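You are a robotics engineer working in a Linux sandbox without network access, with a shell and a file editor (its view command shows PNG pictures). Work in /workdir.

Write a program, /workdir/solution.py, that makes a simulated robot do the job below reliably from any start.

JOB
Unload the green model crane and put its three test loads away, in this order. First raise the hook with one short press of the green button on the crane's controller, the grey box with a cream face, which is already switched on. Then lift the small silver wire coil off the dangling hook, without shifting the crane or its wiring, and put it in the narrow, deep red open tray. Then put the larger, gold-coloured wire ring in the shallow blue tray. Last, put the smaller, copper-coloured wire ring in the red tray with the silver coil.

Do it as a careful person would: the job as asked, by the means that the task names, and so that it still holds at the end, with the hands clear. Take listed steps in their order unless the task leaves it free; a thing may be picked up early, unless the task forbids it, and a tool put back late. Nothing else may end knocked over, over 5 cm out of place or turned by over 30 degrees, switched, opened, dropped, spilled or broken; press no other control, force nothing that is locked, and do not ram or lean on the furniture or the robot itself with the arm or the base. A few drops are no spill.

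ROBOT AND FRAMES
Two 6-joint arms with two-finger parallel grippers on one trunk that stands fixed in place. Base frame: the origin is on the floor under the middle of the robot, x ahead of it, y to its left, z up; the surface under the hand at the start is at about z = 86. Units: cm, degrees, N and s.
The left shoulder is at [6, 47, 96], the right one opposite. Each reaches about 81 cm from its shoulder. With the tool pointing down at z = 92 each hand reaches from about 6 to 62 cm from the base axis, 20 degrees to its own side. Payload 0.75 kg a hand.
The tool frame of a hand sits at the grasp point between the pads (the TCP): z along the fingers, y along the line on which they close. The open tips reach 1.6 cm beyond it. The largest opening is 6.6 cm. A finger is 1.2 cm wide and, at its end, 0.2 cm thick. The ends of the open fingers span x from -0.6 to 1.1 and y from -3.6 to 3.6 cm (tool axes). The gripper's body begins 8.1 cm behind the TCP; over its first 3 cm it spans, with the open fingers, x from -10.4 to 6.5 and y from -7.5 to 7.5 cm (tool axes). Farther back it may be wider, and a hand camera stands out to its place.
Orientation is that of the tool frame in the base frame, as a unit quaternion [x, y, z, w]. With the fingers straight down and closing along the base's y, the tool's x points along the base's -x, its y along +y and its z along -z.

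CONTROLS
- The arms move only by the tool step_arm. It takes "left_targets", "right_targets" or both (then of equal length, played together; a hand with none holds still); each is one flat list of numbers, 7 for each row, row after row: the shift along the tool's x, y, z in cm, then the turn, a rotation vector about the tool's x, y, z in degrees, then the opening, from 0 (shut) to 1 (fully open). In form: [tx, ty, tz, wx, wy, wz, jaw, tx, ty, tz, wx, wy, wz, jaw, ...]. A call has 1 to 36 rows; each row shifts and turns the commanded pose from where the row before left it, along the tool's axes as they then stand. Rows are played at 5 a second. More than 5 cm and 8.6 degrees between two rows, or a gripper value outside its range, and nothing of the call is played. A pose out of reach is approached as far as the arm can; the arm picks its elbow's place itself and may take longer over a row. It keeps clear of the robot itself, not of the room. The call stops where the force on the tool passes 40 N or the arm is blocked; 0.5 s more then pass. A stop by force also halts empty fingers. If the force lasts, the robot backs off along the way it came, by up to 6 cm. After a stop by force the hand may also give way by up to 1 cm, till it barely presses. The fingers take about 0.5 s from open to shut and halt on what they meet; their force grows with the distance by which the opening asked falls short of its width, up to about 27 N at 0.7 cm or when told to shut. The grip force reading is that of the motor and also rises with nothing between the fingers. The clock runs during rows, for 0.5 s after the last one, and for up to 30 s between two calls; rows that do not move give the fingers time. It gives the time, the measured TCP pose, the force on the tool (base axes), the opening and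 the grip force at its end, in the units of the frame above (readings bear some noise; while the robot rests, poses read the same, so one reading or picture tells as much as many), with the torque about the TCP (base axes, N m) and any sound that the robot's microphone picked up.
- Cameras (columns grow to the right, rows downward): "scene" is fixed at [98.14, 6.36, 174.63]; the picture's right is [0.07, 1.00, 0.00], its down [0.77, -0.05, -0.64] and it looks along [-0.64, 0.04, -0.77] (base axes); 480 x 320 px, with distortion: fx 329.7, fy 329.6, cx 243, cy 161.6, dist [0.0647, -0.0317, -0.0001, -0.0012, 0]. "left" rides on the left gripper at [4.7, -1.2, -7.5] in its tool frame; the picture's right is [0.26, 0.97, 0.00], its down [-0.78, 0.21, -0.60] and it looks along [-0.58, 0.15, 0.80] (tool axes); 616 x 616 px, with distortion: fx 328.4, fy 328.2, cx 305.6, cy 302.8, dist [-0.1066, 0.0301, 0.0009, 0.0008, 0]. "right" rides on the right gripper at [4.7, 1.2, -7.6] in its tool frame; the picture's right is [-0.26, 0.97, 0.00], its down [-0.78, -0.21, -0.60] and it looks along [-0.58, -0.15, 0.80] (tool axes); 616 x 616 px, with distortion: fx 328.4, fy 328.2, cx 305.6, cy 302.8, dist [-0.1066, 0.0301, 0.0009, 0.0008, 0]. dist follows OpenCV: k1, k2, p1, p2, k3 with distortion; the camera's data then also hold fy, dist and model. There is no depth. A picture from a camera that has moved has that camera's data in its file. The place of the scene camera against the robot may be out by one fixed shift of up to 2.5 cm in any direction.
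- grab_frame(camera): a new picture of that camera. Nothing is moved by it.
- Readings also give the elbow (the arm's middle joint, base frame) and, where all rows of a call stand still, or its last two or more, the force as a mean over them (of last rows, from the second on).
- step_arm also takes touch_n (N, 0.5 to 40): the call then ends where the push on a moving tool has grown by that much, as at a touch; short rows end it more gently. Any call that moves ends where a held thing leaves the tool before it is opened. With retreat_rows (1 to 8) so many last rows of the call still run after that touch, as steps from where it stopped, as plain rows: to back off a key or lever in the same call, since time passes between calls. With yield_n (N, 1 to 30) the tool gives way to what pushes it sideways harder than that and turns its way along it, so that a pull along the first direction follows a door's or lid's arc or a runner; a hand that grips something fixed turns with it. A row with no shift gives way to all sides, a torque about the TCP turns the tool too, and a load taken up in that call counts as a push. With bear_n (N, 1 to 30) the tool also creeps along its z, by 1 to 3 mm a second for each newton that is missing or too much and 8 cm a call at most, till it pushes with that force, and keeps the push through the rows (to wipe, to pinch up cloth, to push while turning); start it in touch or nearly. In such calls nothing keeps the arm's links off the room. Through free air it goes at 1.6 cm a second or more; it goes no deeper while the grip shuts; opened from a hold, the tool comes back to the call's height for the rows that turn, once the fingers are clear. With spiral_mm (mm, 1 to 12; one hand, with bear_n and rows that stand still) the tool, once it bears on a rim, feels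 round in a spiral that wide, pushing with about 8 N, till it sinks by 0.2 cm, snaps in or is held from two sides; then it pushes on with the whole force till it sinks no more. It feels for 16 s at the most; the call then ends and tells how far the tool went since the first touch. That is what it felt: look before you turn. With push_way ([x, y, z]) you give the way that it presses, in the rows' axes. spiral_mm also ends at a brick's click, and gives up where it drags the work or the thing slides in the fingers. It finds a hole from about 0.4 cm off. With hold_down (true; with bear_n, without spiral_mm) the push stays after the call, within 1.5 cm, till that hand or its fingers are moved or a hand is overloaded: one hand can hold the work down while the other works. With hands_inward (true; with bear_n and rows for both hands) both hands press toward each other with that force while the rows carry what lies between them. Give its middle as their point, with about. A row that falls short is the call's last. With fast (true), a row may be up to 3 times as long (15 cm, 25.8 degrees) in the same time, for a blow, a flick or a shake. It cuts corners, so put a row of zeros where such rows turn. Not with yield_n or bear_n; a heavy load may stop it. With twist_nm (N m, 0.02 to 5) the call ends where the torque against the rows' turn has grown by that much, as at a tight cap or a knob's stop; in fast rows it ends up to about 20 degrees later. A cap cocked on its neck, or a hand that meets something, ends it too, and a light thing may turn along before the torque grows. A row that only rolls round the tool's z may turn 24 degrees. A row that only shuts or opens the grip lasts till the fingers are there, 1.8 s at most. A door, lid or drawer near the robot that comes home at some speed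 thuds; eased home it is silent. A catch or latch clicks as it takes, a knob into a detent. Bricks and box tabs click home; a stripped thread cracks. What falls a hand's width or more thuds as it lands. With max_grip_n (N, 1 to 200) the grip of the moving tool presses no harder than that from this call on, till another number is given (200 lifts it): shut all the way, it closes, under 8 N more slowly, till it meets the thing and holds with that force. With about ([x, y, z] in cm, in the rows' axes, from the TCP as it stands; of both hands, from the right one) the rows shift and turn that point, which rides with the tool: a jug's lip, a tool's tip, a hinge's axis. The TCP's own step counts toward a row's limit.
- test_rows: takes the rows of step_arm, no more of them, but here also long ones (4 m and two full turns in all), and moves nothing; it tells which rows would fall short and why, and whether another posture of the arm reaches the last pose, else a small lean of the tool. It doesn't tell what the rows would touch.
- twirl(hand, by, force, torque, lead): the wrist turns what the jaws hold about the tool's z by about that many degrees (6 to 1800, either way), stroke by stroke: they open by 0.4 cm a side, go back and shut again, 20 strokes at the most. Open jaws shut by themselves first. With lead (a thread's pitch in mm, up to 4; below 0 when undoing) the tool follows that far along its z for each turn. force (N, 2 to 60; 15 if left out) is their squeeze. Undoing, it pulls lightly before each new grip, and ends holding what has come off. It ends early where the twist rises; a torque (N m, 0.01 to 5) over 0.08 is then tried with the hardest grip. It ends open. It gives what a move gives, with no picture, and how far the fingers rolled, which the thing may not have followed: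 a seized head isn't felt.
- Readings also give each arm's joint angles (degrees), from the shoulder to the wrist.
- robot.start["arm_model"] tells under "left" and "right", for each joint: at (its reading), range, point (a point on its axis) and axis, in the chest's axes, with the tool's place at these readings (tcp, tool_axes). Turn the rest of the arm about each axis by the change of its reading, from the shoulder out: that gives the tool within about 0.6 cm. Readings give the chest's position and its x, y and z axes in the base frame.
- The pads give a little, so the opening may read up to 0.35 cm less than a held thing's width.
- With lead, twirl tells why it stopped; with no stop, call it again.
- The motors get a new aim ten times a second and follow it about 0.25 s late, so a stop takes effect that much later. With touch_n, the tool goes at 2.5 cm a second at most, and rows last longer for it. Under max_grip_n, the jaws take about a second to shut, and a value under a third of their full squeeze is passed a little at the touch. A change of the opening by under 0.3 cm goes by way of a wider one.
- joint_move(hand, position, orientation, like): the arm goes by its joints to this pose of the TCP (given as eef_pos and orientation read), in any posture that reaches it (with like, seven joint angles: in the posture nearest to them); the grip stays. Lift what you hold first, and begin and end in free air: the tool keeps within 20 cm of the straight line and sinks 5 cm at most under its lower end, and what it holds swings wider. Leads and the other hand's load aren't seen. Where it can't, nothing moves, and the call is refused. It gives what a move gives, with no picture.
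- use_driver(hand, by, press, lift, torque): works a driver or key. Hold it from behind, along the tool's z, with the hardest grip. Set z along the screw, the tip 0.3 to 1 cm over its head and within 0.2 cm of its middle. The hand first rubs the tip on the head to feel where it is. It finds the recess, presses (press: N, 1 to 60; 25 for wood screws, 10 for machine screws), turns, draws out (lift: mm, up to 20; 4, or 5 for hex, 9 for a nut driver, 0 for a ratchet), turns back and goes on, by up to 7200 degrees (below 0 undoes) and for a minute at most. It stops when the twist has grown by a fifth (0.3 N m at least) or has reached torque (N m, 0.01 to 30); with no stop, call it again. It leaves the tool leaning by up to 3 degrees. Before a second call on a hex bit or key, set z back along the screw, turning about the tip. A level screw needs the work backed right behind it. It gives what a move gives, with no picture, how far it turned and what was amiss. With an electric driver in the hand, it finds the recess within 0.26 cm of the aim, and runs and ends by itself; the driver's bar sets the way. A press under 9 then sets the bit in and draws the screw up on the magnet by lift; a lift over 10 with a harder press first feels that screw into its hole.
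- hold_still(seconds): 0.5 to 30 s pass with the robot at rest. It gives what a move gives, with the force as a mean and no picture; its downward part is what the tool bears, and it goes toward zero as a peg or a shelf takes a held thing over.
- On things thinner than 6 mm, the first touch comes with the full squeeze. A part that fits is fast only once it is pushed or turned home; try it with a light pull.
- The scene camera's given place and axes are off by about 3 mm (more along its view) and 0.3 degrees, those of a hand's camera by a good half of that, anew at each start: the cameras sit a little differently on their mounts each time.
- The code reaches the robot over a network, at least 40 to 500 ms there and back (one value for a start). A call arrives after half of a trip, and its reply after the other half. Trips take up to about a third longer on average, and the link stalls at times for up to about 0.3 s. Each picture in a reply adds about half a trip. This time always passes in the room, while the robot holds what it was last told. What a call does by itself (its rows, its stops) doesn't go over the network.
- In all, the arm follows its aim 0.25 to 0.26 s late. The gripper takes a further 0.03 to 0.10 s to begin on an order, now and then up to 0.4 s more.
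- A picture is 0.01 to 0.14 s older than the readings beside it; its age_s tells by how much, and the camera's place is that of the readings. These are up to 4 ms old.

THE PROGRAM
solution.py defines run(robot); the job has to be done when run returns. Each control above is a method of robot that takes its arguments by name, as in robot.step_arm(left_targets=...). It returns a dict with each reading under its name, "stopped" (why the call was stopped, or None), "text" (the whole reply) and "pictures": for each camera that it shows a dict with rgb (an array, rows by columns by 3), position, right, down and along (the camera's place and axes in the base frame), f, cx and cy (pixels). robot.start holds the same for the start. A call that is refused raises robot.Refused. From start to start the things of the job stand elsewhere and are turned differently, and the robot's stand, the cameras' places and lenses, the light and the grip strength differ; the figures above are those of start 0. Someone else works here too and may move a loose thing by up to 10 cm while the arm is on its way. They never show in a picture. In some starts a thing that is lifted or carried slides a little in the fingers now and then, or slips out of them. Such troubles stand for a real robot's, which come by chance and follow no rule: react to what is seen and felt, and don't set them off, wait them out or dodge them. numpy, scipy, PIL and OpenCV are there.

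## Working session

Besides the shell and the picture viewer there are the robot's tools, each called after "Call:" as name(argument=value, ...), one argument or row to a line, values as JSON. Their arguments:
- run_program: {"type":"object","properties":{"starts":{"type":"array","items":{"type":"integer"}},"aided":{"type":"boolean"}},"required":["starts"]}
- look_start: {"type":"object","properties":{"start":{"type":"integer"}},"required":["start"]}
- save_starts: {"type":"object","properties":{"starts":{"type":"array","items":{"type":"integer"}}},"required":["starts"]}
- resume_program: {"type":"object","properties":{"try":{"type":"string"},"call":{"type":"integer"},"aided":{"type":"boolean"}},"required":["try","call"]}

Start 0 reads:
time_s: 0.0
left_eef_pos: [37.56, 65.18, 105.09]
left_orientation: [0.0, 1.0, -0.008, -0.016]
left_force: [-0.3, -0.1, -0.8]
left_wrist_torque: [0.0, -0.04, 0.01]
left_gripper_width: 6.61
left_grip_force: 0.1
left_joint angles: [-29.9, 2.3, 0.0, 89.0, -0.2, 90.8, -29.9]
left_elbow: [12.04, 50.8, 126.0]
right_eef_pos: [44.16, -38.67, 106.67]
right_orientation: [-0.001, 1.0, -0.002, -0.004]
right_force: [1.0, -0.4, -0.2]
right_wrist_torque: [-0.01, 0.05, 0.0]
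right_gripper_width: 6.6
right_grip_force: 0.1
right_joint angles: [12.4, 6.4, 0.0, 80.7, -0.1, 93.4, 12.2]
right_elbow: [14.62, -45.09, 125.23]
chest position: [-0.0, -0.01, 96.01]
chest axes: [[1.0, -0.0002, 0.0], [0.0002, 1.0, 0.0], [0.0, 0.0, 1.0]]
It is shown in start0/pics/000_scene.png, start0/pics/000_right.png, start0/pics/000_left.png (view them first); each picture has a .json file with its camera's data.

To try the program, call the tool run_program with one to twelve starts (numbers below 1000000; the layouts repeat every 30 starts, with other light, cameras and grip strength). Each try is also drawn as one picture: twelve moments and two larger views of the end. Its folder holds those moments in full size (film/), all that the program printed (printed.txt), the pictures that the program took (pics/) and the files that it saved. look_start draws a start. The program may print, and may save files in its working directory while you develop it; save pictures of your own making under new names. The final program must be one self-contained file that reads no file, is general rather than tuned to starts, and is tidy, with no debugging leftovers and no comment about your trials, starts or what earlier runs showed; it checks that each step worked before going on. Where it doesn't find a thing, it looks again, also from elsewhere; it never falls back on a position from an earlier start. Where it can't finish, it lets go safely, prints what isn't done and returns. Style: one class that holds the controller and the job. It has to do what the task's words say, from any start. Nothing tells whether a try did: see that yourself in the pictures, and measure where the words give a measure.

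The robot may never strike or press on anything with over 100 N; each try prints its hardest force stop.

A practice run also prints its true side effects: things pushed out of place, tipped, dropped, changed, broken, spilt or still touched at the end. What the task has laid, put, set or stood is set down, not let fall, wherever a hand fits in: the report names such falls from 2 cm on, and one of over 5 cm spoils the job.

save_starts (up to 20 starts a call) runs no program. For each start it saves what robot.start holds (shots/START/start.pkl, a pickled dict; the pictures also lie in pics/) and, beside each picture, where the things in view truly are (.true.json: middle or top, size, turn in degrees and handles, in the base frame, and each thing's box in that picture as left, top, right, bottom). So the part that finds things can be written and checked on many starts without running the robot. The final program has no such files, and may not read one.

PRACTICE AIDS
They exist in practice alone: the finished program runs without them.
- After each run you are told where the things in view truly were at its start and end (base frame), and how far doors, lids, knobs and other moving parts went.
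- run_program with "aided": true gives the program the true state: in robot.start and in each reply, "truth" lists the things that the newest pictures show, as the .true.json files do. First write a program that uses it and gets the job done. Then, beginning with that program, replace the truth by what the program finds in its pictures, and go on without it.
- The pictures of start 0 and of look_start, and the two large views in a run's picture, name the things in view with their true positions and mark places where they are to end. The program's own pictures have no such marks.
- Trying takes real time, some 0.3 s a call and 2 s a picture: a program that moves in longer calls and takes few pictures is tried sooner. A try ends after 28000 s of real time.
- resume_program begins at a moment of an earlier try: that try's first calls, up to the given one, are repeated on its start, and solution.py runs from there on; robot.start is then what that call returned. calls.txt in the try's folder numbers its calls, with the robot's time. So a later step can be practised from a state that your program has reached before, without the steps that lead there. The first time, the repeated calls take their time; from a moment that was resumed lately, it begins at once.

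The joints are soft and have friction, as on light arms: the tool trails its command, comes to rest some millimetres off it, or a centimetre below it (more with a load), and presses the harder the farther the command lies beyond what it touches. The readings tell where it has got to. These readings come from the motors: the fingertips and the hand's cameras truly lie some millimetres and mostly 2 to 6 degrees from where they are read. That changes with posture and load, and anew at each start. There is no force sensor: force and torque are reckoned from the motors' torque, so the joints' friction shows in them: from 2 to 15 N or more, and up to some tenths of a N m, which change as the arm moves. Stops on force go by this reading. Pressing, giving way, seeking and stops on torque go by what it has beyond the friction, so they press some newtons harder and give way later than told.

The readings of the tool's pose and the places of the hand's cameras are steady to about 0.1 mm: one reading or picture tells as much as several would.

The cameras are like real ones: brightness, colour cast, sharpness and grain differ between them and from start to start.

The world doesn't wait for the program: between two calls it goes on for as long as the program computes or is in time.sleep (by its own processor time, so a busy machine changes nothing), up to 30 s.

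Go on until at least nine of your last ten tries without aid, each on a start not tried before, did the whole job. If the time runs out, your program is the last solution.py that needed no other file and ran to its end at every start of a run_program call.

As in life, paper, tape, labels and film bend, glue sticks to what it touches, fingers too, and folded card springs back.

```bash
cd /workdir; ls -laR . | head -50; cat start0/pics/*.json; nproc; free -g; python3 -c "import cv2, scipy, numpy; print(cv2.__version__, scipy.__version__, numpy.__version__)"; pip list 2>/dev/null
```

```text
.:
total 16
drwxr-xr-x  4 agent agent 4096 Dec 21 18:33 .
drwxr-xr-x 22 root  root  4096 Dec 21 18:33 ..
drwxr-xr-x  2 agent agent 4096 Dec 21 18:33 pics
drwxr-xr-x  3 agent agent 4096 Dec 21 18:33 start0

./pics:
total 8
drwxr-xr-x 2 agent agent 4096 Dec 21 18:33 .
drwxr-xr-x 4 agent agent 4096 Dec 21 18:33 ..

./start0:
total 12
drwxr-xr-x 3 agent agent 4096 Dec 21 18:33 .
drwxr-xr-x 4 agent agent 4096 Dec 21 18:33 ..
drwxr-xr-x 2 agent agent 4096 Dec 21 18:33 pics

./start0/pics:
total 1084
drwxr-xr-x 2 agent agent   4096 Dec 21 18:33 .
drwxr-xr-x 3 agent agent   4096 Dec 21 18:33 ..
-rw-r--r-- 1 agent agent    272 Jan  1  1970 000_left.json
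-rw-r--r-- 1 agent agent 433479 Jan  1  1970 000_left.png
-rw-r--r-- 1 agent agent    276 Jan  1  1970 000_right.json
-rw-r--r-- 1 agent agent 432802 Jan  1  1970 000_right.png
-rw-r--r-- 1 agent agent    274 Jan  1  1970 000_scene.json
-rw-r--r-- 1 agent agent 218994 Jan  1  1970 000_scene.png
{"position": [33.1, 64.07, 112.83], "right": [-0.2551, 0.9669, -0.0073], "down": [0.7953, 0.2142, 0.5673], "along": [0.55, 0.1389, -0.8235], "f": 328.4, "cx": 305.6, "cy": 302.8, "fy": 328.2, "dist": [-0.1066, 0.0301, 0.0009, 0.0008, 0], "model": "radial", "age_s": 0.109}{"position": [39.54, -37.4, 114.23], "right": [0.2551, 0.9669, -0.0056], "down": [0.7808, -0.2026, 0.5909], "along": [0.5702, -0.1551, -0.8067], "f": 328.4, "cx": 305.6, "cy": 302.8, "fy": 328.2, "dist": [-0.1066, 0.0301, 0.0009, 0.0008, 0], "model": "radial", "age_s": 0.123}{"position": [98.14, 6.36, 174.63], "right": [0.0691, 0.9976, 0.0], "down": [0.7666, -0.0531, -0.6399], "along": [-0.6384, 0.0442, -0.7685], "f": 329.7, "cx": 243.0, "cy": 161.6, "fy": 329.6, "dist": [0.0647, -0.0317, -0.0001, -0.0012, 0], "model": "radial", "age_s": 0.114}2
               total        used        free      shared  buff/cache   available
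Mem:               3           0           3           0           0           3
Swap:              0           0           0
4.12.0 1.16.1 2.3.5
```

View /workdir/start0/pics/000_scene.png

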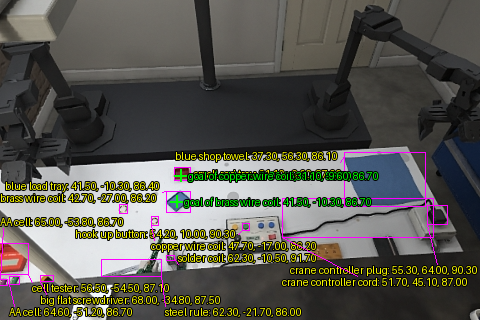

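View /workdir/start0/pics/000_right.png

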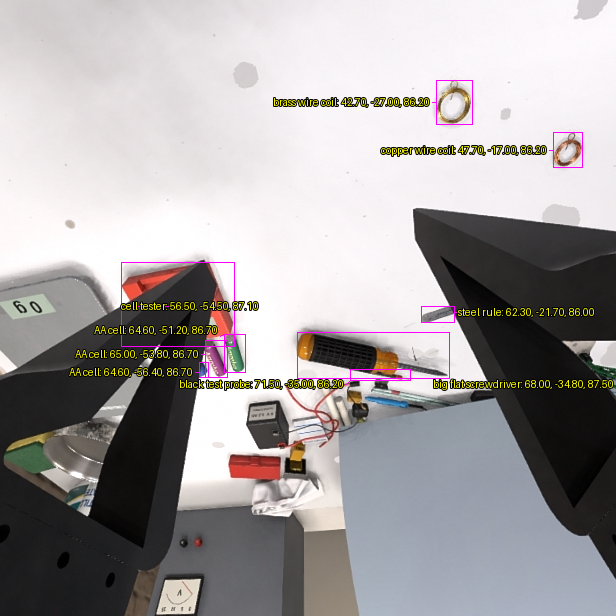

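View /workdir/start0/pics/000_left.png

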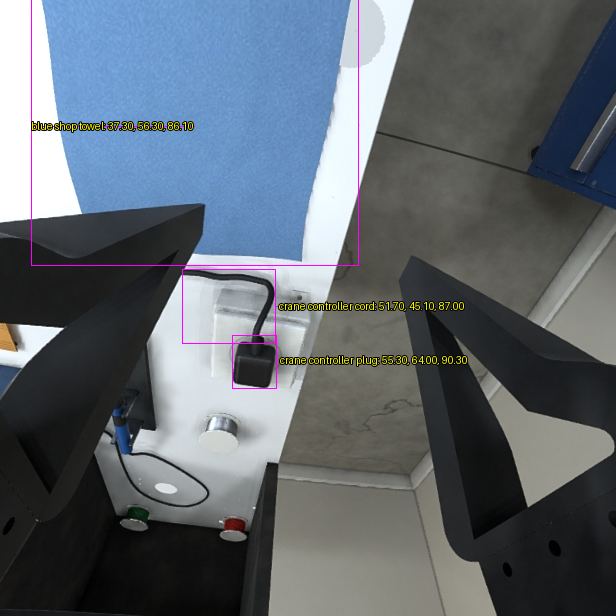

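Call:
save_starts(
  starts=[0,1,2,3,4,5,6,7,8,9,10,11,12,13,14,15,16,17,18,19],
)

```text
shots/0: start.pkl, pics/000_scene.true.json, pics/000_right.true.json, pics/000_left.true.json
shots/1: start.pkl, pics/000_scene.true.json, pics/000_right.true.json, pics/000_left.true.json
shots/2: start.pkl, pics/000_scene.true.json, pics/000_right.true.json, pics/000_left.true.json
shots/3: start.pkl, pics/000_scene.true.json, pics/000_right.true.json, pics/000_left.true.json
shots/4: start.pkl, pics/000_scene.true.json, pics/000_right.true.json, pics/000_left.true.json
shots/5: start.pkl, pics/000_scene.true.json, pics/000_right.true.json, pics/000_left.true.json
shots/6: start.pkl, pics/000_scene.true.json, pics/000_right.true.json, pics/000_left.true.json
shots/7: start.pkl, pics/000_scene.true.json, pics/000_right.true.json, pics/000_left.true.json
shots/8: start.pkl, pics/000_scene.true.json, pics/000_right.true.json, pics/000_left.true.json
shots/9: start.pkl, pics/000_scene.true.json, pics/000_right.true.json, pics/000_left.true.json
shots/10: start.pkl, pics/000_scene.true.json, pics/000_right.true.json, pics/000_left.true.json
shots/11: start.pkl, pics/000_scene.true.json, pics/000_right.true.json, pics/000_left.true.json
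shots/12: start.pkl, pics/000_scene.true.json, pics/000_right.true.json, pics/000_left.true.json
shots/13: start.pkl, pics/000_scene.true.json, pics/000_right.true.json, pics/000_left.true.json
shots/14: start.pkl, pics/000_scene.true.json, pics/000_right.true.json, pics/000_left.true.json
shots/15: start.pkl, pics/000_scene.true.json, pics/000_right.true.json, pics/000_left.true.json
shots/16: start.pkl, pics/000_scene.true.json, pics/000_right.true.json, pics/000_left.true.json
shots/17: start.pkl, pics/000_scene.true.json, pics/000_right.true.json, pics/000_left.true.json
shots/18: start.pkl, pics/000_scene.true.json, pics/000_right.true.json, pics/000_left.true.json
shots/19: start.pkl, pics/000_scene.true.json, pics/000_right.true.json, pics/000_left.true.json
```

```bash
cd /workdir; ls -R shots | head -40; cat shots/0/pics/*scene.true.json
```

```text
shots:
0
1
10
11
12
13
14
15
16
17
18
19
2
3
4
5
6
7
8
9

shots/0:
pics
start.pkl

shots/0/pics:
000_left.json
000_left.png
000_left.true.json
000_right.json
000_right.png
000_right.true.json
000_scene.json
000_scene.png
000_scene.true.json

shots/1:
pics
start.pkl
{"time_s": 0.0, "things": [{"name": "hook up button", "centre": [54.2, 10.0, 90.3], "handles": [[54.2, 10.0, 90.6]], "moves": "slides", "axis": [0.0, 0.0, -1.0], "now": -0.0, "shut_open": [0.0, 0.3], "box": [242, 223, 249, 230]}, {"name": "solder coil", "centre": [62.3, -10.5, 91.7], "size": [2.0, 0.3, 2.5], "yaw": -118.0, "tilt": 0, "foot_top_z": [90.4, 93.0], "box": [166, 255, 174, 260]}, {"name": "small red tray", "centre": [31.1, -9.6, 87.0], "size": [3.4, 5.0, 2.0], "yaw": 2.0, "tilt": 0, "foot_top_z": [86.0, 88.0], "box": [174, 167, 190, 180]}, {"name": "brass wire coil", "centre": [42.7, -27.0, 86.2], "size": [2.6, 0.3, 3.1], "yaw": -90.0, "tilt":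 90, "foot_top_z": [86.0, 86.3], "box": [119, 204, 127, 213]}, {"name": "blue load tray", "centre": [41.5, -10.3, 86.4], "size": [6.0, 5.0, 0.8], "yaw": -47.0, "tilt": 0, "foot_top_z": [86.0, 86.8], "box": [166, 191, 190, 212]}, {"name": "copper wire coil", "centre": [47.7, -17.0, 86.2], "size": [2.2, 0.3, 2.7], "yaw": -90.0, "tilt": 90, "foot_top_z": [86.0, 86.3], "box": [151, 216, 158, 225]}, {"name": "blue shop towel", "centre": [37.3, 56.3, 86.1], "corners": [[47.3, 47.0, 86.1], [46.5, 66.7, 86.2], [26.6, 66.0, 86.2], [27.4, 46.2, 86.1]], "top_z": 86.2, "box": [344, 152, 425, 206]}, {"name": "crane controller plug", "centre": [55.3, 64.0, 90.3], "size": [3.6, 4.0, 4.3], "yaw": -90.0, "tilt": 0, "foot_top_z": [88.1, 92.4], "box": [427, 205, 447, 224]}, {"name": "cell tester", "centre": [56.5, -54.5, 87.1], "size": [9.0, 8.0, 2.2], "yaw": -90.0, "tilt": 0, "foot_top_z": [86.0, 88.2], "box": [-5, 243, 28, 274]}, {"name": "big flat screwdriver", "centre": [68.0, -34.8, 87.5], "size": [18.6, 3.1, 3.1], "yaw": 63.0, "tilt": 0, "foot_top_z": [86.0, 89.1], "box": [40, 275, 53, 281]}, {"name": "crane controller cord", "centre": [51.7, 45.1, 87.0], "corners": [[55.8, 19.9, 87.2], [52.3, 64.0, 91.4], [49.1, 64.4, 88.1], [55.8, 19.9, 87.2]], "top_z": 92.0, "box": [282, 198, 433, 237]}, {"name": "AA cell", "centre": [64.6, -51.2, 86.7], "size": [5.0, 1.4, 1.4], "yaw": -6.0, "tilt": 0, "foot_top_z": [86.0, 87.4], "box": [9, 276, 19, 284]}, {"name": "steel rule", "centre": [62.3, -21.7, 86.0], "size": [15.8, 1.3, 0.1], "yaw": -77.0, "tilt": 0, "foot_top_z": [86.0, 86.1], "box": [101, 259, 161, 276]}, {"name": "AA cell", "centre": [65.0, -53.8, 86.7], "size": [5.0, 1.4, 1.4], "yaw": -1.0, "tilt": 0, "foot_top_z": [86.0, 87.4], "box": [-1, 279, 7, 285]}, {"name": "AA cell", "centre":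 [64.6, -56.4, 86.7], "size": [5.0, 1.4, 1.4], "yaw": 4.0, "tilt": 0, "foot_top_z": [86.0, 87.4]}, {"name": "black test probe", "centre": [71.5, -35.0, 86.2], "size": [7.2, 0.5, 0.5], "yaw": -117.0, "tilt": 0, "foot_top_z": [86.0, 86.5]}]}
```

Call:
save_starts(
  starts=[20,21,22,23,24,25,26,27,28,29],
)

```text
shots/20: start.pkl, pics/000_scene.true.json, pics/000_right.true.json, pics/000_left.true.json
shots/21: start.pkl, pics/000_scene.true.json, pics/000_right.true.json, pics/000_left.true.json
shots/22: start.pkl, pics/000_scene.true.json, pics/000_right.true.json, pics/000_left.true.json
shots/23: start.pkl, pics/000_scene.true.json, pics/000_right.true.json, pics/000_left.true.json
shots/24: start.pkl, pics/000_scene.true.json, pics/000_right.true.json, pics/000_left.true.json
shots/25: start.pkl, pics/000_scene.true.json, pics/000_right.true.json, pics/000_left.true.json
shots/26: start.pkl, pics/000_scene.true.json, pics/000_right.true.json, pics/000_left.true.json
shots/27: start.pkl, pics/000_scene.true.json, pics/000_right.true.json, pics/000_left.true.json
shots/28: start.pkl, pics/000_scene.true.json, pics/000_right.true.json, pics/000_left.true.json
shots/29: start.pkl, pics/000_scene.true.json, pics/000_right.true.json, pics/000_left.true.json
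```

```bash
cd /workdir; mkdir -p tmp; cat > tmp/a.py <<'E'
import pickle, json, numpy as np, cv2
s=pickle.load(open('shots/0/start.pkl','rb'))
for k,v in s.items():
    if k!='pictures': print(k, v)
for k,v in s['pictures'].items(): print(k,{a:(b if a!='rgb' else b.shape) for a,b in v.items()})
im=s['pictures']['scene']['rgb'][:,:,::-1]
cv2.imwrite('tmp/s0.png',cv2.resize(im,None,fx=3,fy=3,interpolation=cv2.INTER_CUBIC))
cv2.imwrite('tmp/s0c.png',cv2.resize(im[150:320,100:340],None,fx=6,fy=6,interpolation=cv2.INTER_CUBIC))
E
python3 tmp/a.py
```

```text
stopped None
text time_s: 0.0
left_eef_pos: [37.56, 65.18, 105.09]
left_orientation: [0.0, 1.0, -0.008, -0.016]
left_force: [-0.3, -0.1, -0.8]
left_wrist_torque: [0.0, -0.04, 0.01]
left_gripper_width: 6.61
left_grip_force: 0.1
left_joint angles: [-29.9, 2.3, 0.0, 89.0, -0.2, 90.8, -29.9]
left_elbow: [12.04, 50.8, 126.0]
right_eef_pos: [44.16, -38.67, 106.67]
right_orientation: [-0.001, 1.0, -0.002, -0.004]
right_force: [1.0, -0.4, -0.2]
right_wrist_torque: [-0.01, 0.05, 0.0]
right_gripper_width: 6.6
right_grip_force: 0.1
right_joint angles: [12.4, 6.4, 0.0, 80.7, -0.1, 93.4, 12.2]
right_elbow: [14.62, -45.09, 125.23]
chest position: [-0.0, -0.01, 96.01]
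chest axes: [[1.0, -0.0002, 0.0], [0.0002, 1.0, 0.0], [0.0, 0.0, 1.0]]
time_s 0.0
left_eef_pos [37.56, 65.18, 105.09]
left_orientation [0.0, 1.0, -0.008, -0.016]
left_force [-0.3, -0.1, -0.8]
left_wrist_torque [0.0, -0.04, 0.01]
left_gripper_width 6.61
left_grip_force 0.1
left_joint angles [-29.9, 2.3, 0.0, 89.0, -0.2, 90.8, -29.9]
left_elbow [12.04, 50.8, 126.0]
right_eef_pos [44.16, -38.67, 106.67]
right_orientation [-0.001, 1.0, -0.002, -0.004]
right_force [1.0, -0.4, -0.2]
right_wrist_torque [-0.01, 0.05, 0.0]
right_gripper_width 6.6
right_grip_force 0.1
right_joint angles [12.4, 6.4, 0.0, 80.7, -0.1, 93.4, 12.2]
right_elbow [14.62, -45.09, 125.23]
chest position [-0.0, -0.01, 96.01]
chest axes [[1.0, -0.0002, 0.0], [0.0002, 1.0, 0.0], [0.0, 0.0, 1.0]]
arm_model {'left': {'at': [-29.9, 2.28, 0.0, 89.03, -0.15, 90.79, -29.93], 'range': [[-175.0, 175.0], [-104.0, 70.0], [0.0, 0.0], [2.0, 178.0], [-175.0, 175.0], [-105.0, 126.0], [-175.0, 175.0]], 'point': [[6.0, 47.0, -4.81], [6.0, 47.0, 0.0], [6.0, 47.0, 0.0], [12.19, 50.56, 29.74], [29.53, 60.53, 29.28], [38.19, 65.51, 29.05], [37.85, 65.35, 18.59]], 'axis': [[0.0, 0.0, -1.0], [-0.4985, 0.8669, 0.0], [0.0, 0.0, 0.0], [-0.4985, 0.8669, 0.0], [-0.8667, -0.4984, 0.0228], [-0.4985, 0.8669, 0.0026], [0.033, 0.0159, 0.9993]], 'slides': [False, False, False, False, False, False, False], 'tcp': [37.54, 65.19, 9.09], 'tool_axes': [[-0.9995, 0.0, 0.0322], [-0.0005, 0.9999, -0.0159], [-0.0322, -0.0159, -0.9994]]}, 'right': {'at': [12.36, 6.4, 0.0, 80.7, -0.09, 93.4, 12.19], 'range': [[-175.0, 175.0], [-104.0, 70.0], [0.0, 0.0], [2.0, 178.0], [-175.0, 175.0], [-105.0, 126.0], [-175.0, 175.0]], 'point': [[6.0, -47.0, -4.8], [6.0, -47.0, 0.0], [6.0, -47.0, 0.0], [15.05, -45.02, 29.15], [34.56, -40.74, 30.16], [44.32, -38.61, 30.66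], [44.23, -38.64, 20.19]], 'axis': [[0.0, 0.0, 1.0], [-0.214, 0.9768, 0.0], [0.0, 0.0, 0.0], [-0.214, 0.9768, 0.0], [0.9756, 0.2137, 0.0505], [-0.2139, 0.9768, -0.0015], [-0.0083, -0.0034, -1.0]], 'slides': [False, False, False, False, False, False, False], 'tcp': [44.16, -38.67, 10.69], 'tool_axes': [[-1.0, -0.002, 0.0075], [-0.002, 1.0, -0.0034], [-0.0075, -0.0034, -1.0]]}}
scene {'position': array([ 98.14,   6.36, 174.63]), 'right': array([0.0691, 0.9976, 0.    ]), 'down': array([ 0.7666, -0.0531, -0.6399]), 'along': array([-0.6384,  0.0442, -0.7685]), 'f': 329.7, 'cx': 243.0, 'cy': 161.6, 'fy': 329.6, 'dist': array([ 0.0647, -0.0317, -0.0001, -0.0012,  0.    ]), 'model': 'radial', 'age_s': 0.114, 'rgb': (320, 480, 3)}
right {'position': array([ 39.54, -37.4 , 114.23]), 'right': array([ 0.2551,  0.9669, -0.0056]), 'down': array([ 0.7808, -0.2026,  0.5909]), 'along': array([ 0.5702, -0.1551, -0.8067]), 'f': 328.4, 'cx': 305.6, 'cy': 302.8, 'fy': 328.2, 'dist': array([-0.1066,  0.0301,  0.0009,  0.0008,  0.    ]), 'model': 'radial', 'age_s': 0.123, 'rgb': (616, 616, 3)}
left {'position': array([ 33.1 ,  64.07, 112.83]), 'right': array([-0.2551,  0.9669, -0.0073]), 'down': array([0.7953, 0.2142, 0.5673]), 'along': array([ 0.55  ,  0.1389, -0.8235]), 'f': 328.4, 'cx': 305.6, 'cy': 302.8, 'fy': 328.2, 'dist': array([-0.1066,  0.0301,  0.0009,  0.0008,  0.    ]), 'model': 'radial', 'age_s': 0.109, 'rgb': (616, 616, 3)}
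```

View /workdir/tmp/s0.png

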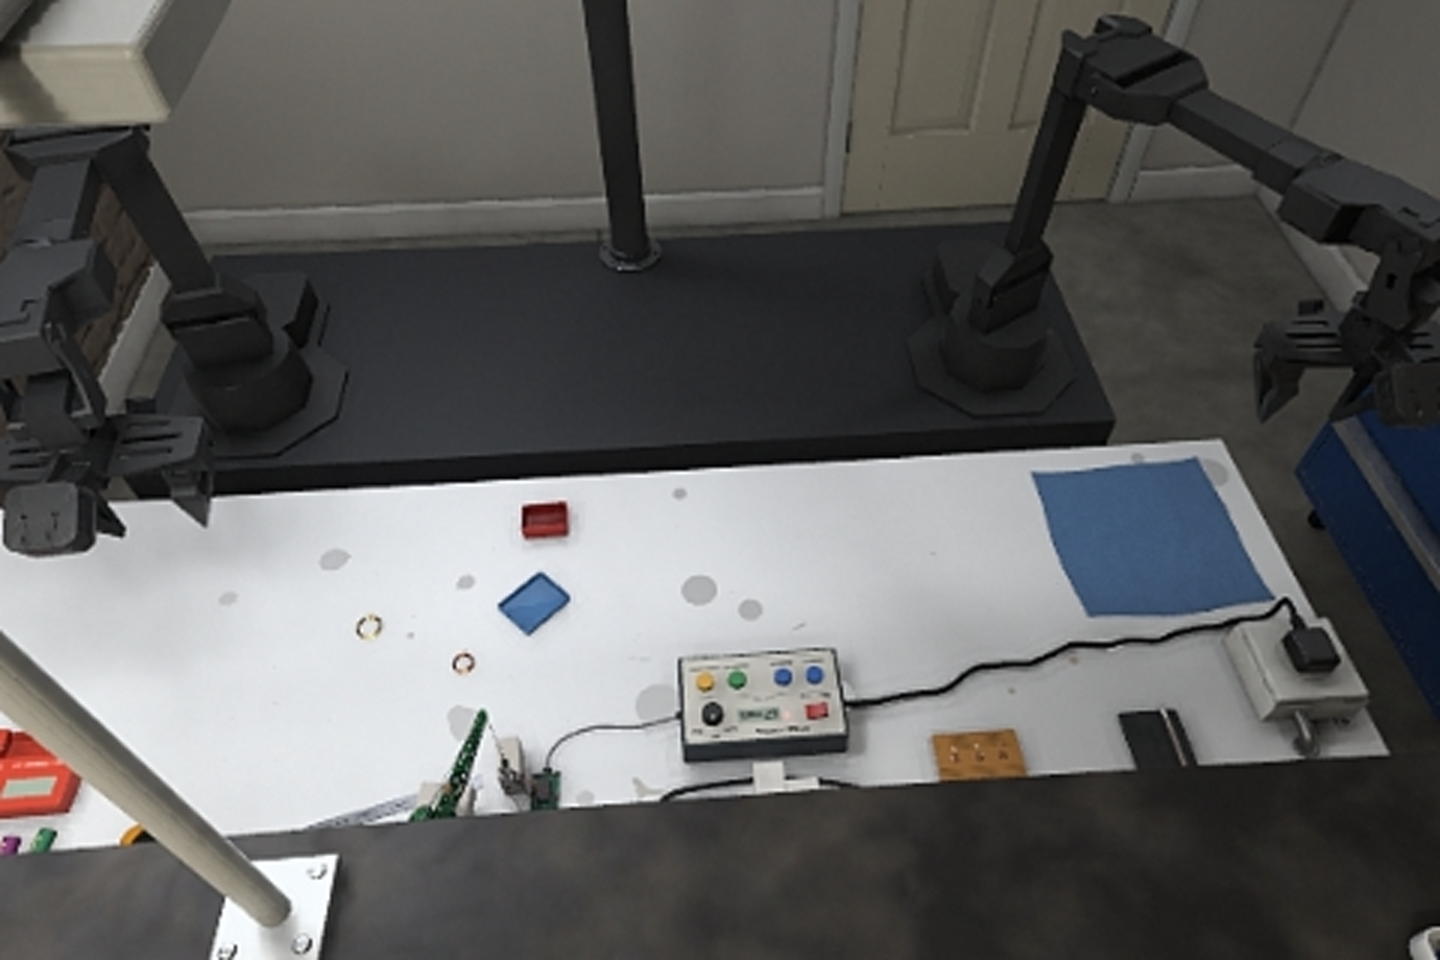

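View /workdir/tmp/s0c.png

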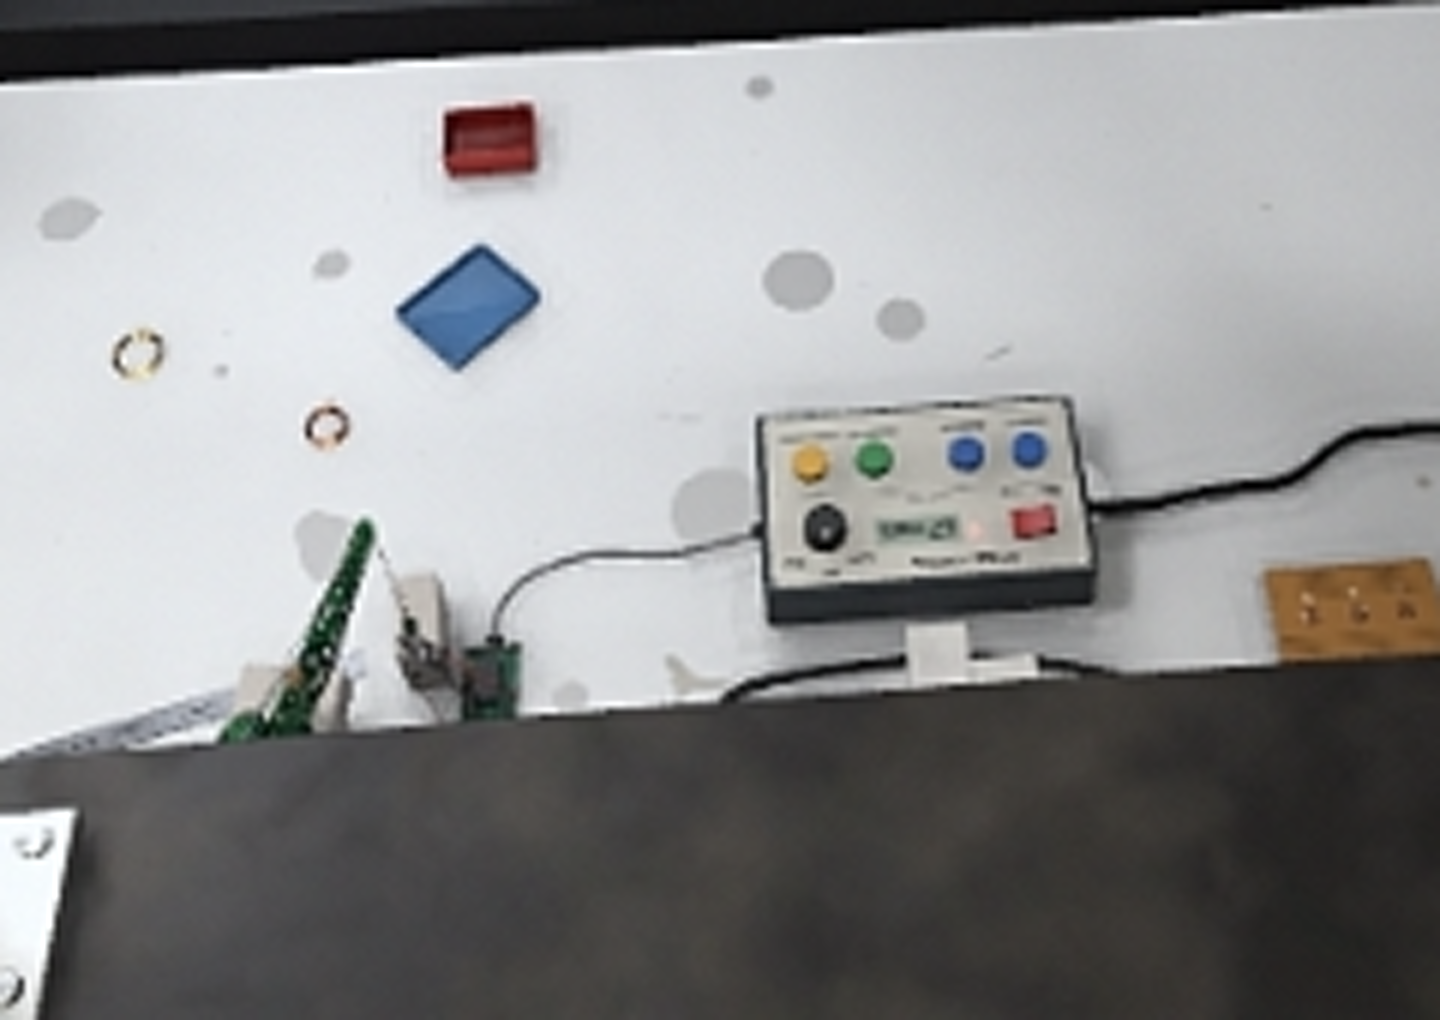

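```bash
cd /workdir; cat > tmp/b.py <<'E'
import pickle, json, numpy as np, cv2
names=set()
T={}
for i in range(30):
    s=pickle.load(open(f'shots/{i}/start.pkl','rb'))
    d={}
    for c in ('scene','left','right'):
        for t in json.load(open(f'shots/{i}/pics/000_{c}.true.json'))['things']:
            d[t['name']]=t; names.add(t['name'])
    T[i]=d
    def f(n):
        if n not in d: return 'NONE'
        t=d[n]; return f"{t['centre']} {t.get('yaw','')}"
    print(i,'btn',f('hook up button'),'| sol',f('solder coil'),'| red',f('small red tray'),'| blue',f('blue load tray'),'| br',f('brass wire coil'),'| cu',f('copper wire coil'))
    print('    ',s['left_eef_pos'],s['right_eef_pos'],s['chest position'],s['pictures']['scene']['position'], s['pictures']['scene']['f'], s['pictures']['left']['f'])
print(names)
for n in ['solder coil','small red tray','blue load tray','brass wire coil','copper wire coil']:
    print(n,set(tuple(T[i][n]['size']) for i in T if n in T[i]))
for g in range(2):
    ims=[]
    for i in range(g*15,g*15+15):
        s=pickle.load(open(f'shots/{i}/start.pkl','rb'))
        im=s['pictures']['scene']['rgb'][:,:,::-1].copy()
        cv2.putText(im,str(i),(5,20),0,0.7,(0,255,255),2)
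        ims.append(im)
    cv2.imwrite(f'tmp/all{g}.png',np.vstack([np.hstack(ims[r*3:r*3+3]) for r in range(5)]))
E
python3 tmp/b.py
```

```text
0 btn [54.2, 10.0, 90.3]  | sol [62.3, -10.5, 91.7] -118.0 | red [31.1, -9.6, 87.0] 2.0 | blue [41.5, -10.3, 86.4] -47.0 | br [42.7, -27.0, 86.2] -90.0 | cu [47.7, -17.0, 86.2] -90.0
     [37.56, 65.18, 105.09] [44.16, -38.67, 106.67] [-0.0, -0.01, 96.01] [ 98.14   6.36 174.63] 329.7 328.4
1 btn [54.2, 15.0, 90.3]  | sol [62.3, -5.5, 91.7] -118.0 | red [35.0, -11.0, 87.0] -133.0 | blue [32.1, -2.8, 86.4] 163.0 | br [42.7, -22.0, 86.2] -90.0 | cu [47.7, -12.0, 86.2] -90.0
     [35.87, 67.86, 105.13] [26.06, -12.74, 108.87] [-0.02, 0.01, 96.01] [ 85.28  52.56 175.54] 423.4 328.4
2 btn [54.2, 5.0, 90.3]  | sol [62.3, -15.5, 91.7] -118.0 | red [33.5, -7.6, 87.0] 10.0 | blue [42.5, -12.6, 86.4] 114.0 | br [42.7, -32.0, 86.2] -90.0 | cu [47.7, -22.0, 86.2] -90.0
     [38.7, 63.11, 105.19] [34.45, -23.75, 106.69] [-0.02, -0.02, 96.02] [ 99.9   32.1  170.73] 352.5 328.4
3 btn [49.2, 10.0, 90.3]  | sol [57.3, -10.5, 91.7] -118.0 | red [40.5, -2.0, 87.0] -164.0 | blue [43.8, -11.9, 86.4] -142.0 | br [37.7, -27.0, 86.2] -90.0 | cu [42.7, -17.0, 86.2] -90.0
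     [28.55, 5.25, 106.5] [35.29, -22.51, 106.74] [-0.0, -0.0, 96.01] [ 76.    16.46 156.81] 395.3 328.4
4 btn [54.2, 15.0, 90.3]  | sol [62.3, -5.5, 91.7] -118.0 | red [52.3, -7.3, 87.0] -82.0 | blue [31.3, -6.7, 86.4] 0.0 | br [42.7, -22.0, 86.2] -90.0 | cu [47.7, -12.0, 86.2] -90.0
     [35.71, 68.07, 105.02] [30.67, -17.68, 106.68] [-0.02, -0.01, 96.0] [ 73.    85.21 161.6 ] 385.6 328.4
5 btn [54.2, 15.0, 90.3]  | sol [62.3, -5.5, 91.7] -118.0 | red [40.5, -3.0, 87.0] 152.0 | blue [31.5, -5.8, 86.4] 18.0 | br [42.7, -22.0, 86.2] -90.0 | cu [47.7, -12.0, 86.2] -90.0
     [35.46, 68.44, 105.34] [35.34, -22.35, 106.73] [-0.0, 0.0, 95.99] [ -9.71 -18.23 169.63] 403.1 328.4
6 btn [54.2, 15.0, 90.3]  | sol NONE | red [31.5, 6.9, 87.0] 140.0 | blue [37.8, -20.6, 86.4] 179.0 | br [42.7, -22.0, 86.2] -90.0 | cu [47.7, -12.0, 86.2] -90.0
     [35.87, 67.92, 105.32] [28.71, -20.8, 112.64] [0.01, -0.01, 96.01] [ -2.71  75.85 168.66] 359.4 328.4
7 btn [49.2, 15.0, 90.3]  | sol [57.3, -5.5, 91.7] -118.0 | red [46.3, -3.1, 87.0] 20.0 | blue [30.5, -16.8, 86.4] 177.0 | br [37.7, -22.0, 86.2] -90.0 | cu [42.7, -12.0, 86.2] -90.0
     [36.43, 67.04, 105.54] [31.34, -16.45, 106.69] [-0.01, -0.02, 96.01] [ 90.44  69.02 158.92] 409.2 328.4
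8 btn [54.2, 10.0, 90.3]  | sol NONE | red [43.8, -15.5, 87.0] 91.0 | blue [35.0, -28.2, 86.4] -18.0 | br [42.7, -27.0, 86.2] -90.0 | cu [47.7, -17.0, 86.2] -90.0
     [38.79, 62.82, 105.55] [30.65, -28.52, 115.13] [-0.0, 0.02, 95.99] [ 87.77  44.32 178.52] 391.0 328.4
9 btn [54.2, 15.0, 90.3]  | sol [62.3, -5.5, 91.7] -118.0 | red [50.0, -5.6, 87.0] -136.0 | blue [31.2, -0.3, 86.4] -87.0 | br [42.7, -22.0, 86.2] -90.0 | cu [47.7, -12.0, 86.2] -90.0
     [35.21, 68.84, 105.53] [35.85, -21.59, 106.64] [-0.01, -0.0, 96.0] [ 75.68 -38.84 162.01] 348.5 328.4
10 btn [54.2, 10.0, 90.3]  | sol [62.3, -10.5, 91.7] -118.0 | red [35.7, 5.0, 87.0] -120.0 | blue [31.4, -9.3, 86.4] -20.0 | br [42.7, -27.0, 86.2] -90.0 | cu [47.7, -17.0, 86.2] -90.0
     [36.64, 66.71, 105.08] [30.97, -17.24, 106.7] [0.01, -0.02, 96.01] [ 92.22  38.46 176.69] 360.3 328.4
11 btn [54.2, 15.0, 90.3]  | sol [62.3, -5.5, 91.7] -118.0 | red [47.0, 2.0, 87.0] -86.0 | blue [38.9, -16.8, 86.4] 152.0 | br [42.7, -22.0, 86.2] -90.0 | cu [47.7, -12.0, 86.2] -90.0
     [28.08, 7.44, 109.71] [31.7, -15.77, 106.65] [0.01, -0.01, 95.99] [ 61.67  47.64 149.4 ] 395.5 328.4
12 btn [49.2, 15.0, 90.3]  | sol [57.3, -5.5, 91.7] -118.0 | red [30.5, 10.0, 87.0] 86.0 | blue [30.0, 1.8, 86.4] -130.0 | br [37.7, -22.0, 86.2] -90.0 | cu [42.7, -12.0, 86.2] -90.0
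     [33.93, 70.44, 105.16] [32.16, -14.87, 106.62] [0.01, 0.01, 96.0] [ 48.61  85.95 170.69] 423.4 328.4
13 btn [54.2, 10.0, 90.3]  | sol [62.3, -10.5, 91.7] -118.0 | red [53.1, -10.5, 87.0] 90.0 | blue [37.7, -21.7, 86.4] -63.0 | br [42.7, -27.0, 86.2] -90.0 | cu [47.7, -17.0, 86.2] -90.0
     [38.01, 64.38, 105.02] [40.85, -37.46, 106.69] [0.01, 0.01, 95.97] [-22.41 -29.28 157.42] 375.3 328.4
14 btn [54.2, 10.0, 90.3]  | sol [62.3, -10.5, 91.7] -118.0 | red [48.5, -3.2, 87.0] 84.0 | blue [35.6, -12.3, 86.4] -24.0 | br [42.7, -27.0, 86.2] -90.0 | cu [47.7, -17.0, 86.2] -90.0
     [37.14, 65.89, 105.39] [32.99, -25.73, 109.03] [-0.01, 0.02, 95.99] [ 74.45  77.07 167.61] 362.5 328.4
15 btn [54.2, 10.0, 90.3]  | sol NONE | red [48.5, -8.4, 87.0] 12.0 | blue [41.2, -15.4, 86.4] -159.0 | br [42.7, -27.0, 86.2] -90.0 | cu [47.7, -17.0, 86.2] -90.0
     [37.58, 65.23, 105.08] [35.9, -26.39, 106.75] [0.0, 0.01, 96.02] [ 97.41  43.67 172.34] 378.2 328.4
16 btn [49.2, 20.0, 90.3]  | sol [57.3, -0.5, 91.7] -118.0 | red [41.2, 0.8, 87.0] 129.0 | blue [30.2, 3.2, 86.4] -31.0 | br [37.7, -17.0, 86.2] -90.0 | cu [42.7, -7.0, 86.2] -90.0
     [31.36, 16.5, 109.13] [31.56, -16.14, 106.65] [-0.0, 0.0, 96.0] [ 75.58  24.72 158.64] 382.8 328.4
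17 btn [54.2, 15.0, 90.3]  | sol [62.3, -5.5, 91.7] -118.0 | red [49.5, 1.6, 87.0] 175.0 | blue [49.5, -19.0, 86.4] 130.0 | br [42.7, -22.0, 86.2] -90.0 | cu [47.7, -12.0, 86.2] -90.0
     [35.81, 67.94, 105.45] [35.54, -22.04, 106.62] [-0.0, 0.01, 96.01] [ 87.85  85.59 151.49] 423.4 328.4
18 btn [49.2, 10.0, 90.3]  | sol NONE | red [45.4, -12.5, 87.0] 39.0 | blue [37.0, -18.5, 86.4] -15.0 | br [37.7, -27.0, 86.2] -90.0 | cu [42.7, -17.0, 86.2] -90.0
     [38.42, 63.63, 105.22] [34.51, -23.6, 109.77] [-0.01, -0.01, 95.99] [ 82.97  61.2  169.76] 423.4 328.4
19 btn [54.2, 15.0, 90.3]  | sol [62.3, -5.5, 91.7] -118.0 | red [34.3, 3.0, 87.0] 111.0 | blue [34.2, -22.8, 86.4] -157.0 | br [42.7, -22.0, 86.2] -90.0 | cu [47.7, -12.0, 86.2] -90.0
     [36.3, 67.25, 105.56] [29.65, -19.41, 111.9] [-0.02, 0.0, 95.98] [ 72.13  91.67 150.48] 423.4 328.4
20 btn [49.2, 15.0, 90.3]  | sol [57.3, -5.5, 91.7] -118.0 | red [32.9, 8.4, 87.0] -3.0 | blue [27.9, -12.0, 86.4] 139.0 | br [37.7, -22.0, 86.2] -90.0 | cu [42.7, -12.0, 86.2] -90.0
     [35.31, 68.6, 105.6] [32.3, -14.42, 106.58] [0.01, 0.0, 95.99] [ 81.93  86.02 149.51] 423.4 328.4
21 btn [54.2, 15.0, 90.3]  | sol [62.3, -5.5, 91.7] -118.0 | red [48.3, -4.8, 87.0] 127.0 | blue [32.7, -5.4, 86.4] 15.0 | br [42.7, -22.0, 86.2] -90.0 | cu [47.7, -12.0, 86.2] -90.0
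     [35.47, 68.4, 105.55] [34.28, -23.98, 109.4] [0.0, 0.01, 96.0] [ 83.02  61.83 174.65] 423.4 328.4
22 btn [54.2, 15.0, 90.3]  | sol [62.3, -5.5, 91.7] -118.0 | red [32.4, -1.5, 87.0] 159.0 | blue [31.4, -19.3, 86.4] -77.0 | br [42.7, -22.0, 86.2] -90.0 | cu [47.7, -12.0, 86.2] -90.0
     [36.42, 67.04, 105.42] [35.15, -22.73, 106.65] [-0.01, -0.01, 96.0] [ 90.14  76.54 153.51] 400.5 328.4
23 btn [49.2, 15.0, 90.3]  | sol [57.3, -5.5, 91.7] -118.0 | red [32.0, -2.9, 87.0] 0.0 | blue [44.2, -6.4, 86.4] -31.0 | br [37.7, -22.0, 86.2] -90.0 | cu [42.7, -12.0, 86.2] -90.0
     [35.67, 68.2, 105.42] [33.9, -24.47, 106.74] [0.0, -0.01, 96.0] [ 46.12  86.01 166.42] 423.4 328.4
24 btn [49.2, 20.0, 90.3]  | sol [57.3, -0.5, 91.7] -118.0 | red [31.6, 14.1, 87.0] 134.0 | blue [35.9, -12.8, 86.4] -175.0 | br [37.7, -17.0, 86.2] -90.0 | cu [42.7, -7.0, 86.2] -90.0
     [33.04, 71.42, 105.42] [27.51, -9.19, 109.27] [-0.01, -0.01, 96.0] [ 65.83  94.47 153.33] 396.4 328.4
25 btn [54.2, 15.0, 90.3]  | sol [62.3, -5.5, 91.7] -118.0 | red [36.6, 0.0, 87.0] -110.0 | blue [33.5, -22.2, 86.4] -33.0 | br [42.7, -22.0, 86.2] -90.0 | cu [47.7, -12.0, 86.2] -90.0
     [36.48, 67.03, 105.39] [27.89, -21.83, 115.91] [-0.02, -0.02, 96.0] [ 67.05 -53.31 149.77] 381.5 328.4
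26 btn [54.2, 15.0, 90.3]  | sol [62.3, -5.5, 91.7] -118.0 | red [40.9, 1.7, 87.0] -137.0 | blue [32.1, -14.2, 86.4] 23.0 | br [42.7, -22.0, 86.2] -90.0 | cu [47.7, -12.0, 86.2] -90.0
     [35.69, 68.05, 105.49] [31.33, -16.54, 106.65] [-0.01, 0.01, 96.0] [ 89.71  72.5  160.9 ] 423.4 328.4
27 btn [59.2, 10.0, 90.3]  | sol [67.3, -10.5, 91.7] -118.0 | red [43.9, -0.3, 87.0] -173.0 | blue [42.5, -19.1, 86.4] -115.0 | br [47.7, -27.0, 86.2] -90.0 | cu [52.7, -17.0, 86.2] -90.0
     [37.07, 65.97, 105.13] [28.94, -20.38, 111.79] [-0.02, -0.01, 96.01] [109.24  96.54 181.07] 423.4 328.4
28 btn [49.2, 15.0, 90.3]  | sol NONE | red [30.4, 5.9, 87.0] -141.0 | blue [45.2, -4.6, 86.4] 150.0 | br [37.7, -22.0, 86.2] -90.0 | cu [42.7, -12.0, 86.2] -90.0
     [34.83, 69.32, 105.5] [35.33, -22.3, 106.68] [-0.01, -0.01, 96.0] [ 83.1   41.15 178.24] 365.0 328.4
29 btn [54.2, 15.0, 90.3]  | sol [62.3, -5.5, 91.7] -118.0 | red [52.4, -8.0, 87.0] 125.0 | blue [37.3, -13.3, 86.4] 83.0 | br [42.7, -22.0, 86.2] -90.0 | cu [47.7, -12.0, 86.2] -90.0
     [36.26, 67.47, 108.29] [33.9, -24.53, 109.48] [-0.01, 0.0, 96.02] [ 83.34  62.44 172.67] 423.4 328.4
{'servo lead', 'blue shop towel', 'crane controller', 'crane hook', 'crane power switch', 'blue load tray', 'copper wire coil', 'black test probe', 'cell tester', 'steel rule', 'hook up button', 'big flat screwdriver', 'crane boom', 'soldering iron', 'AA cell', 'swing right button', 'red wire', 'crane controller cord', 'speed dial', 'connector box', 'control cable', 'hoist line', 'solder reel', 'crane controller plug', 'solder coil', 'swing left button', 'soldering station switch', 'slewing gear', 'small red tray', 'hook down button', 'practice circuit board', 'model crane', 'brass wire coil', 'soldering iron rest', 'driver board'}
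solder coil {(2.0, 0.3, 2.5)}
small red tray {(3.4, 5.0, 2.0)}
blue load tray {(6.0, 5.0, 0.8)}
brass wire coil {(2.6, 0.3, 3.1)}
copper wire coil {(2.2, 0.3, 2.7)}
```

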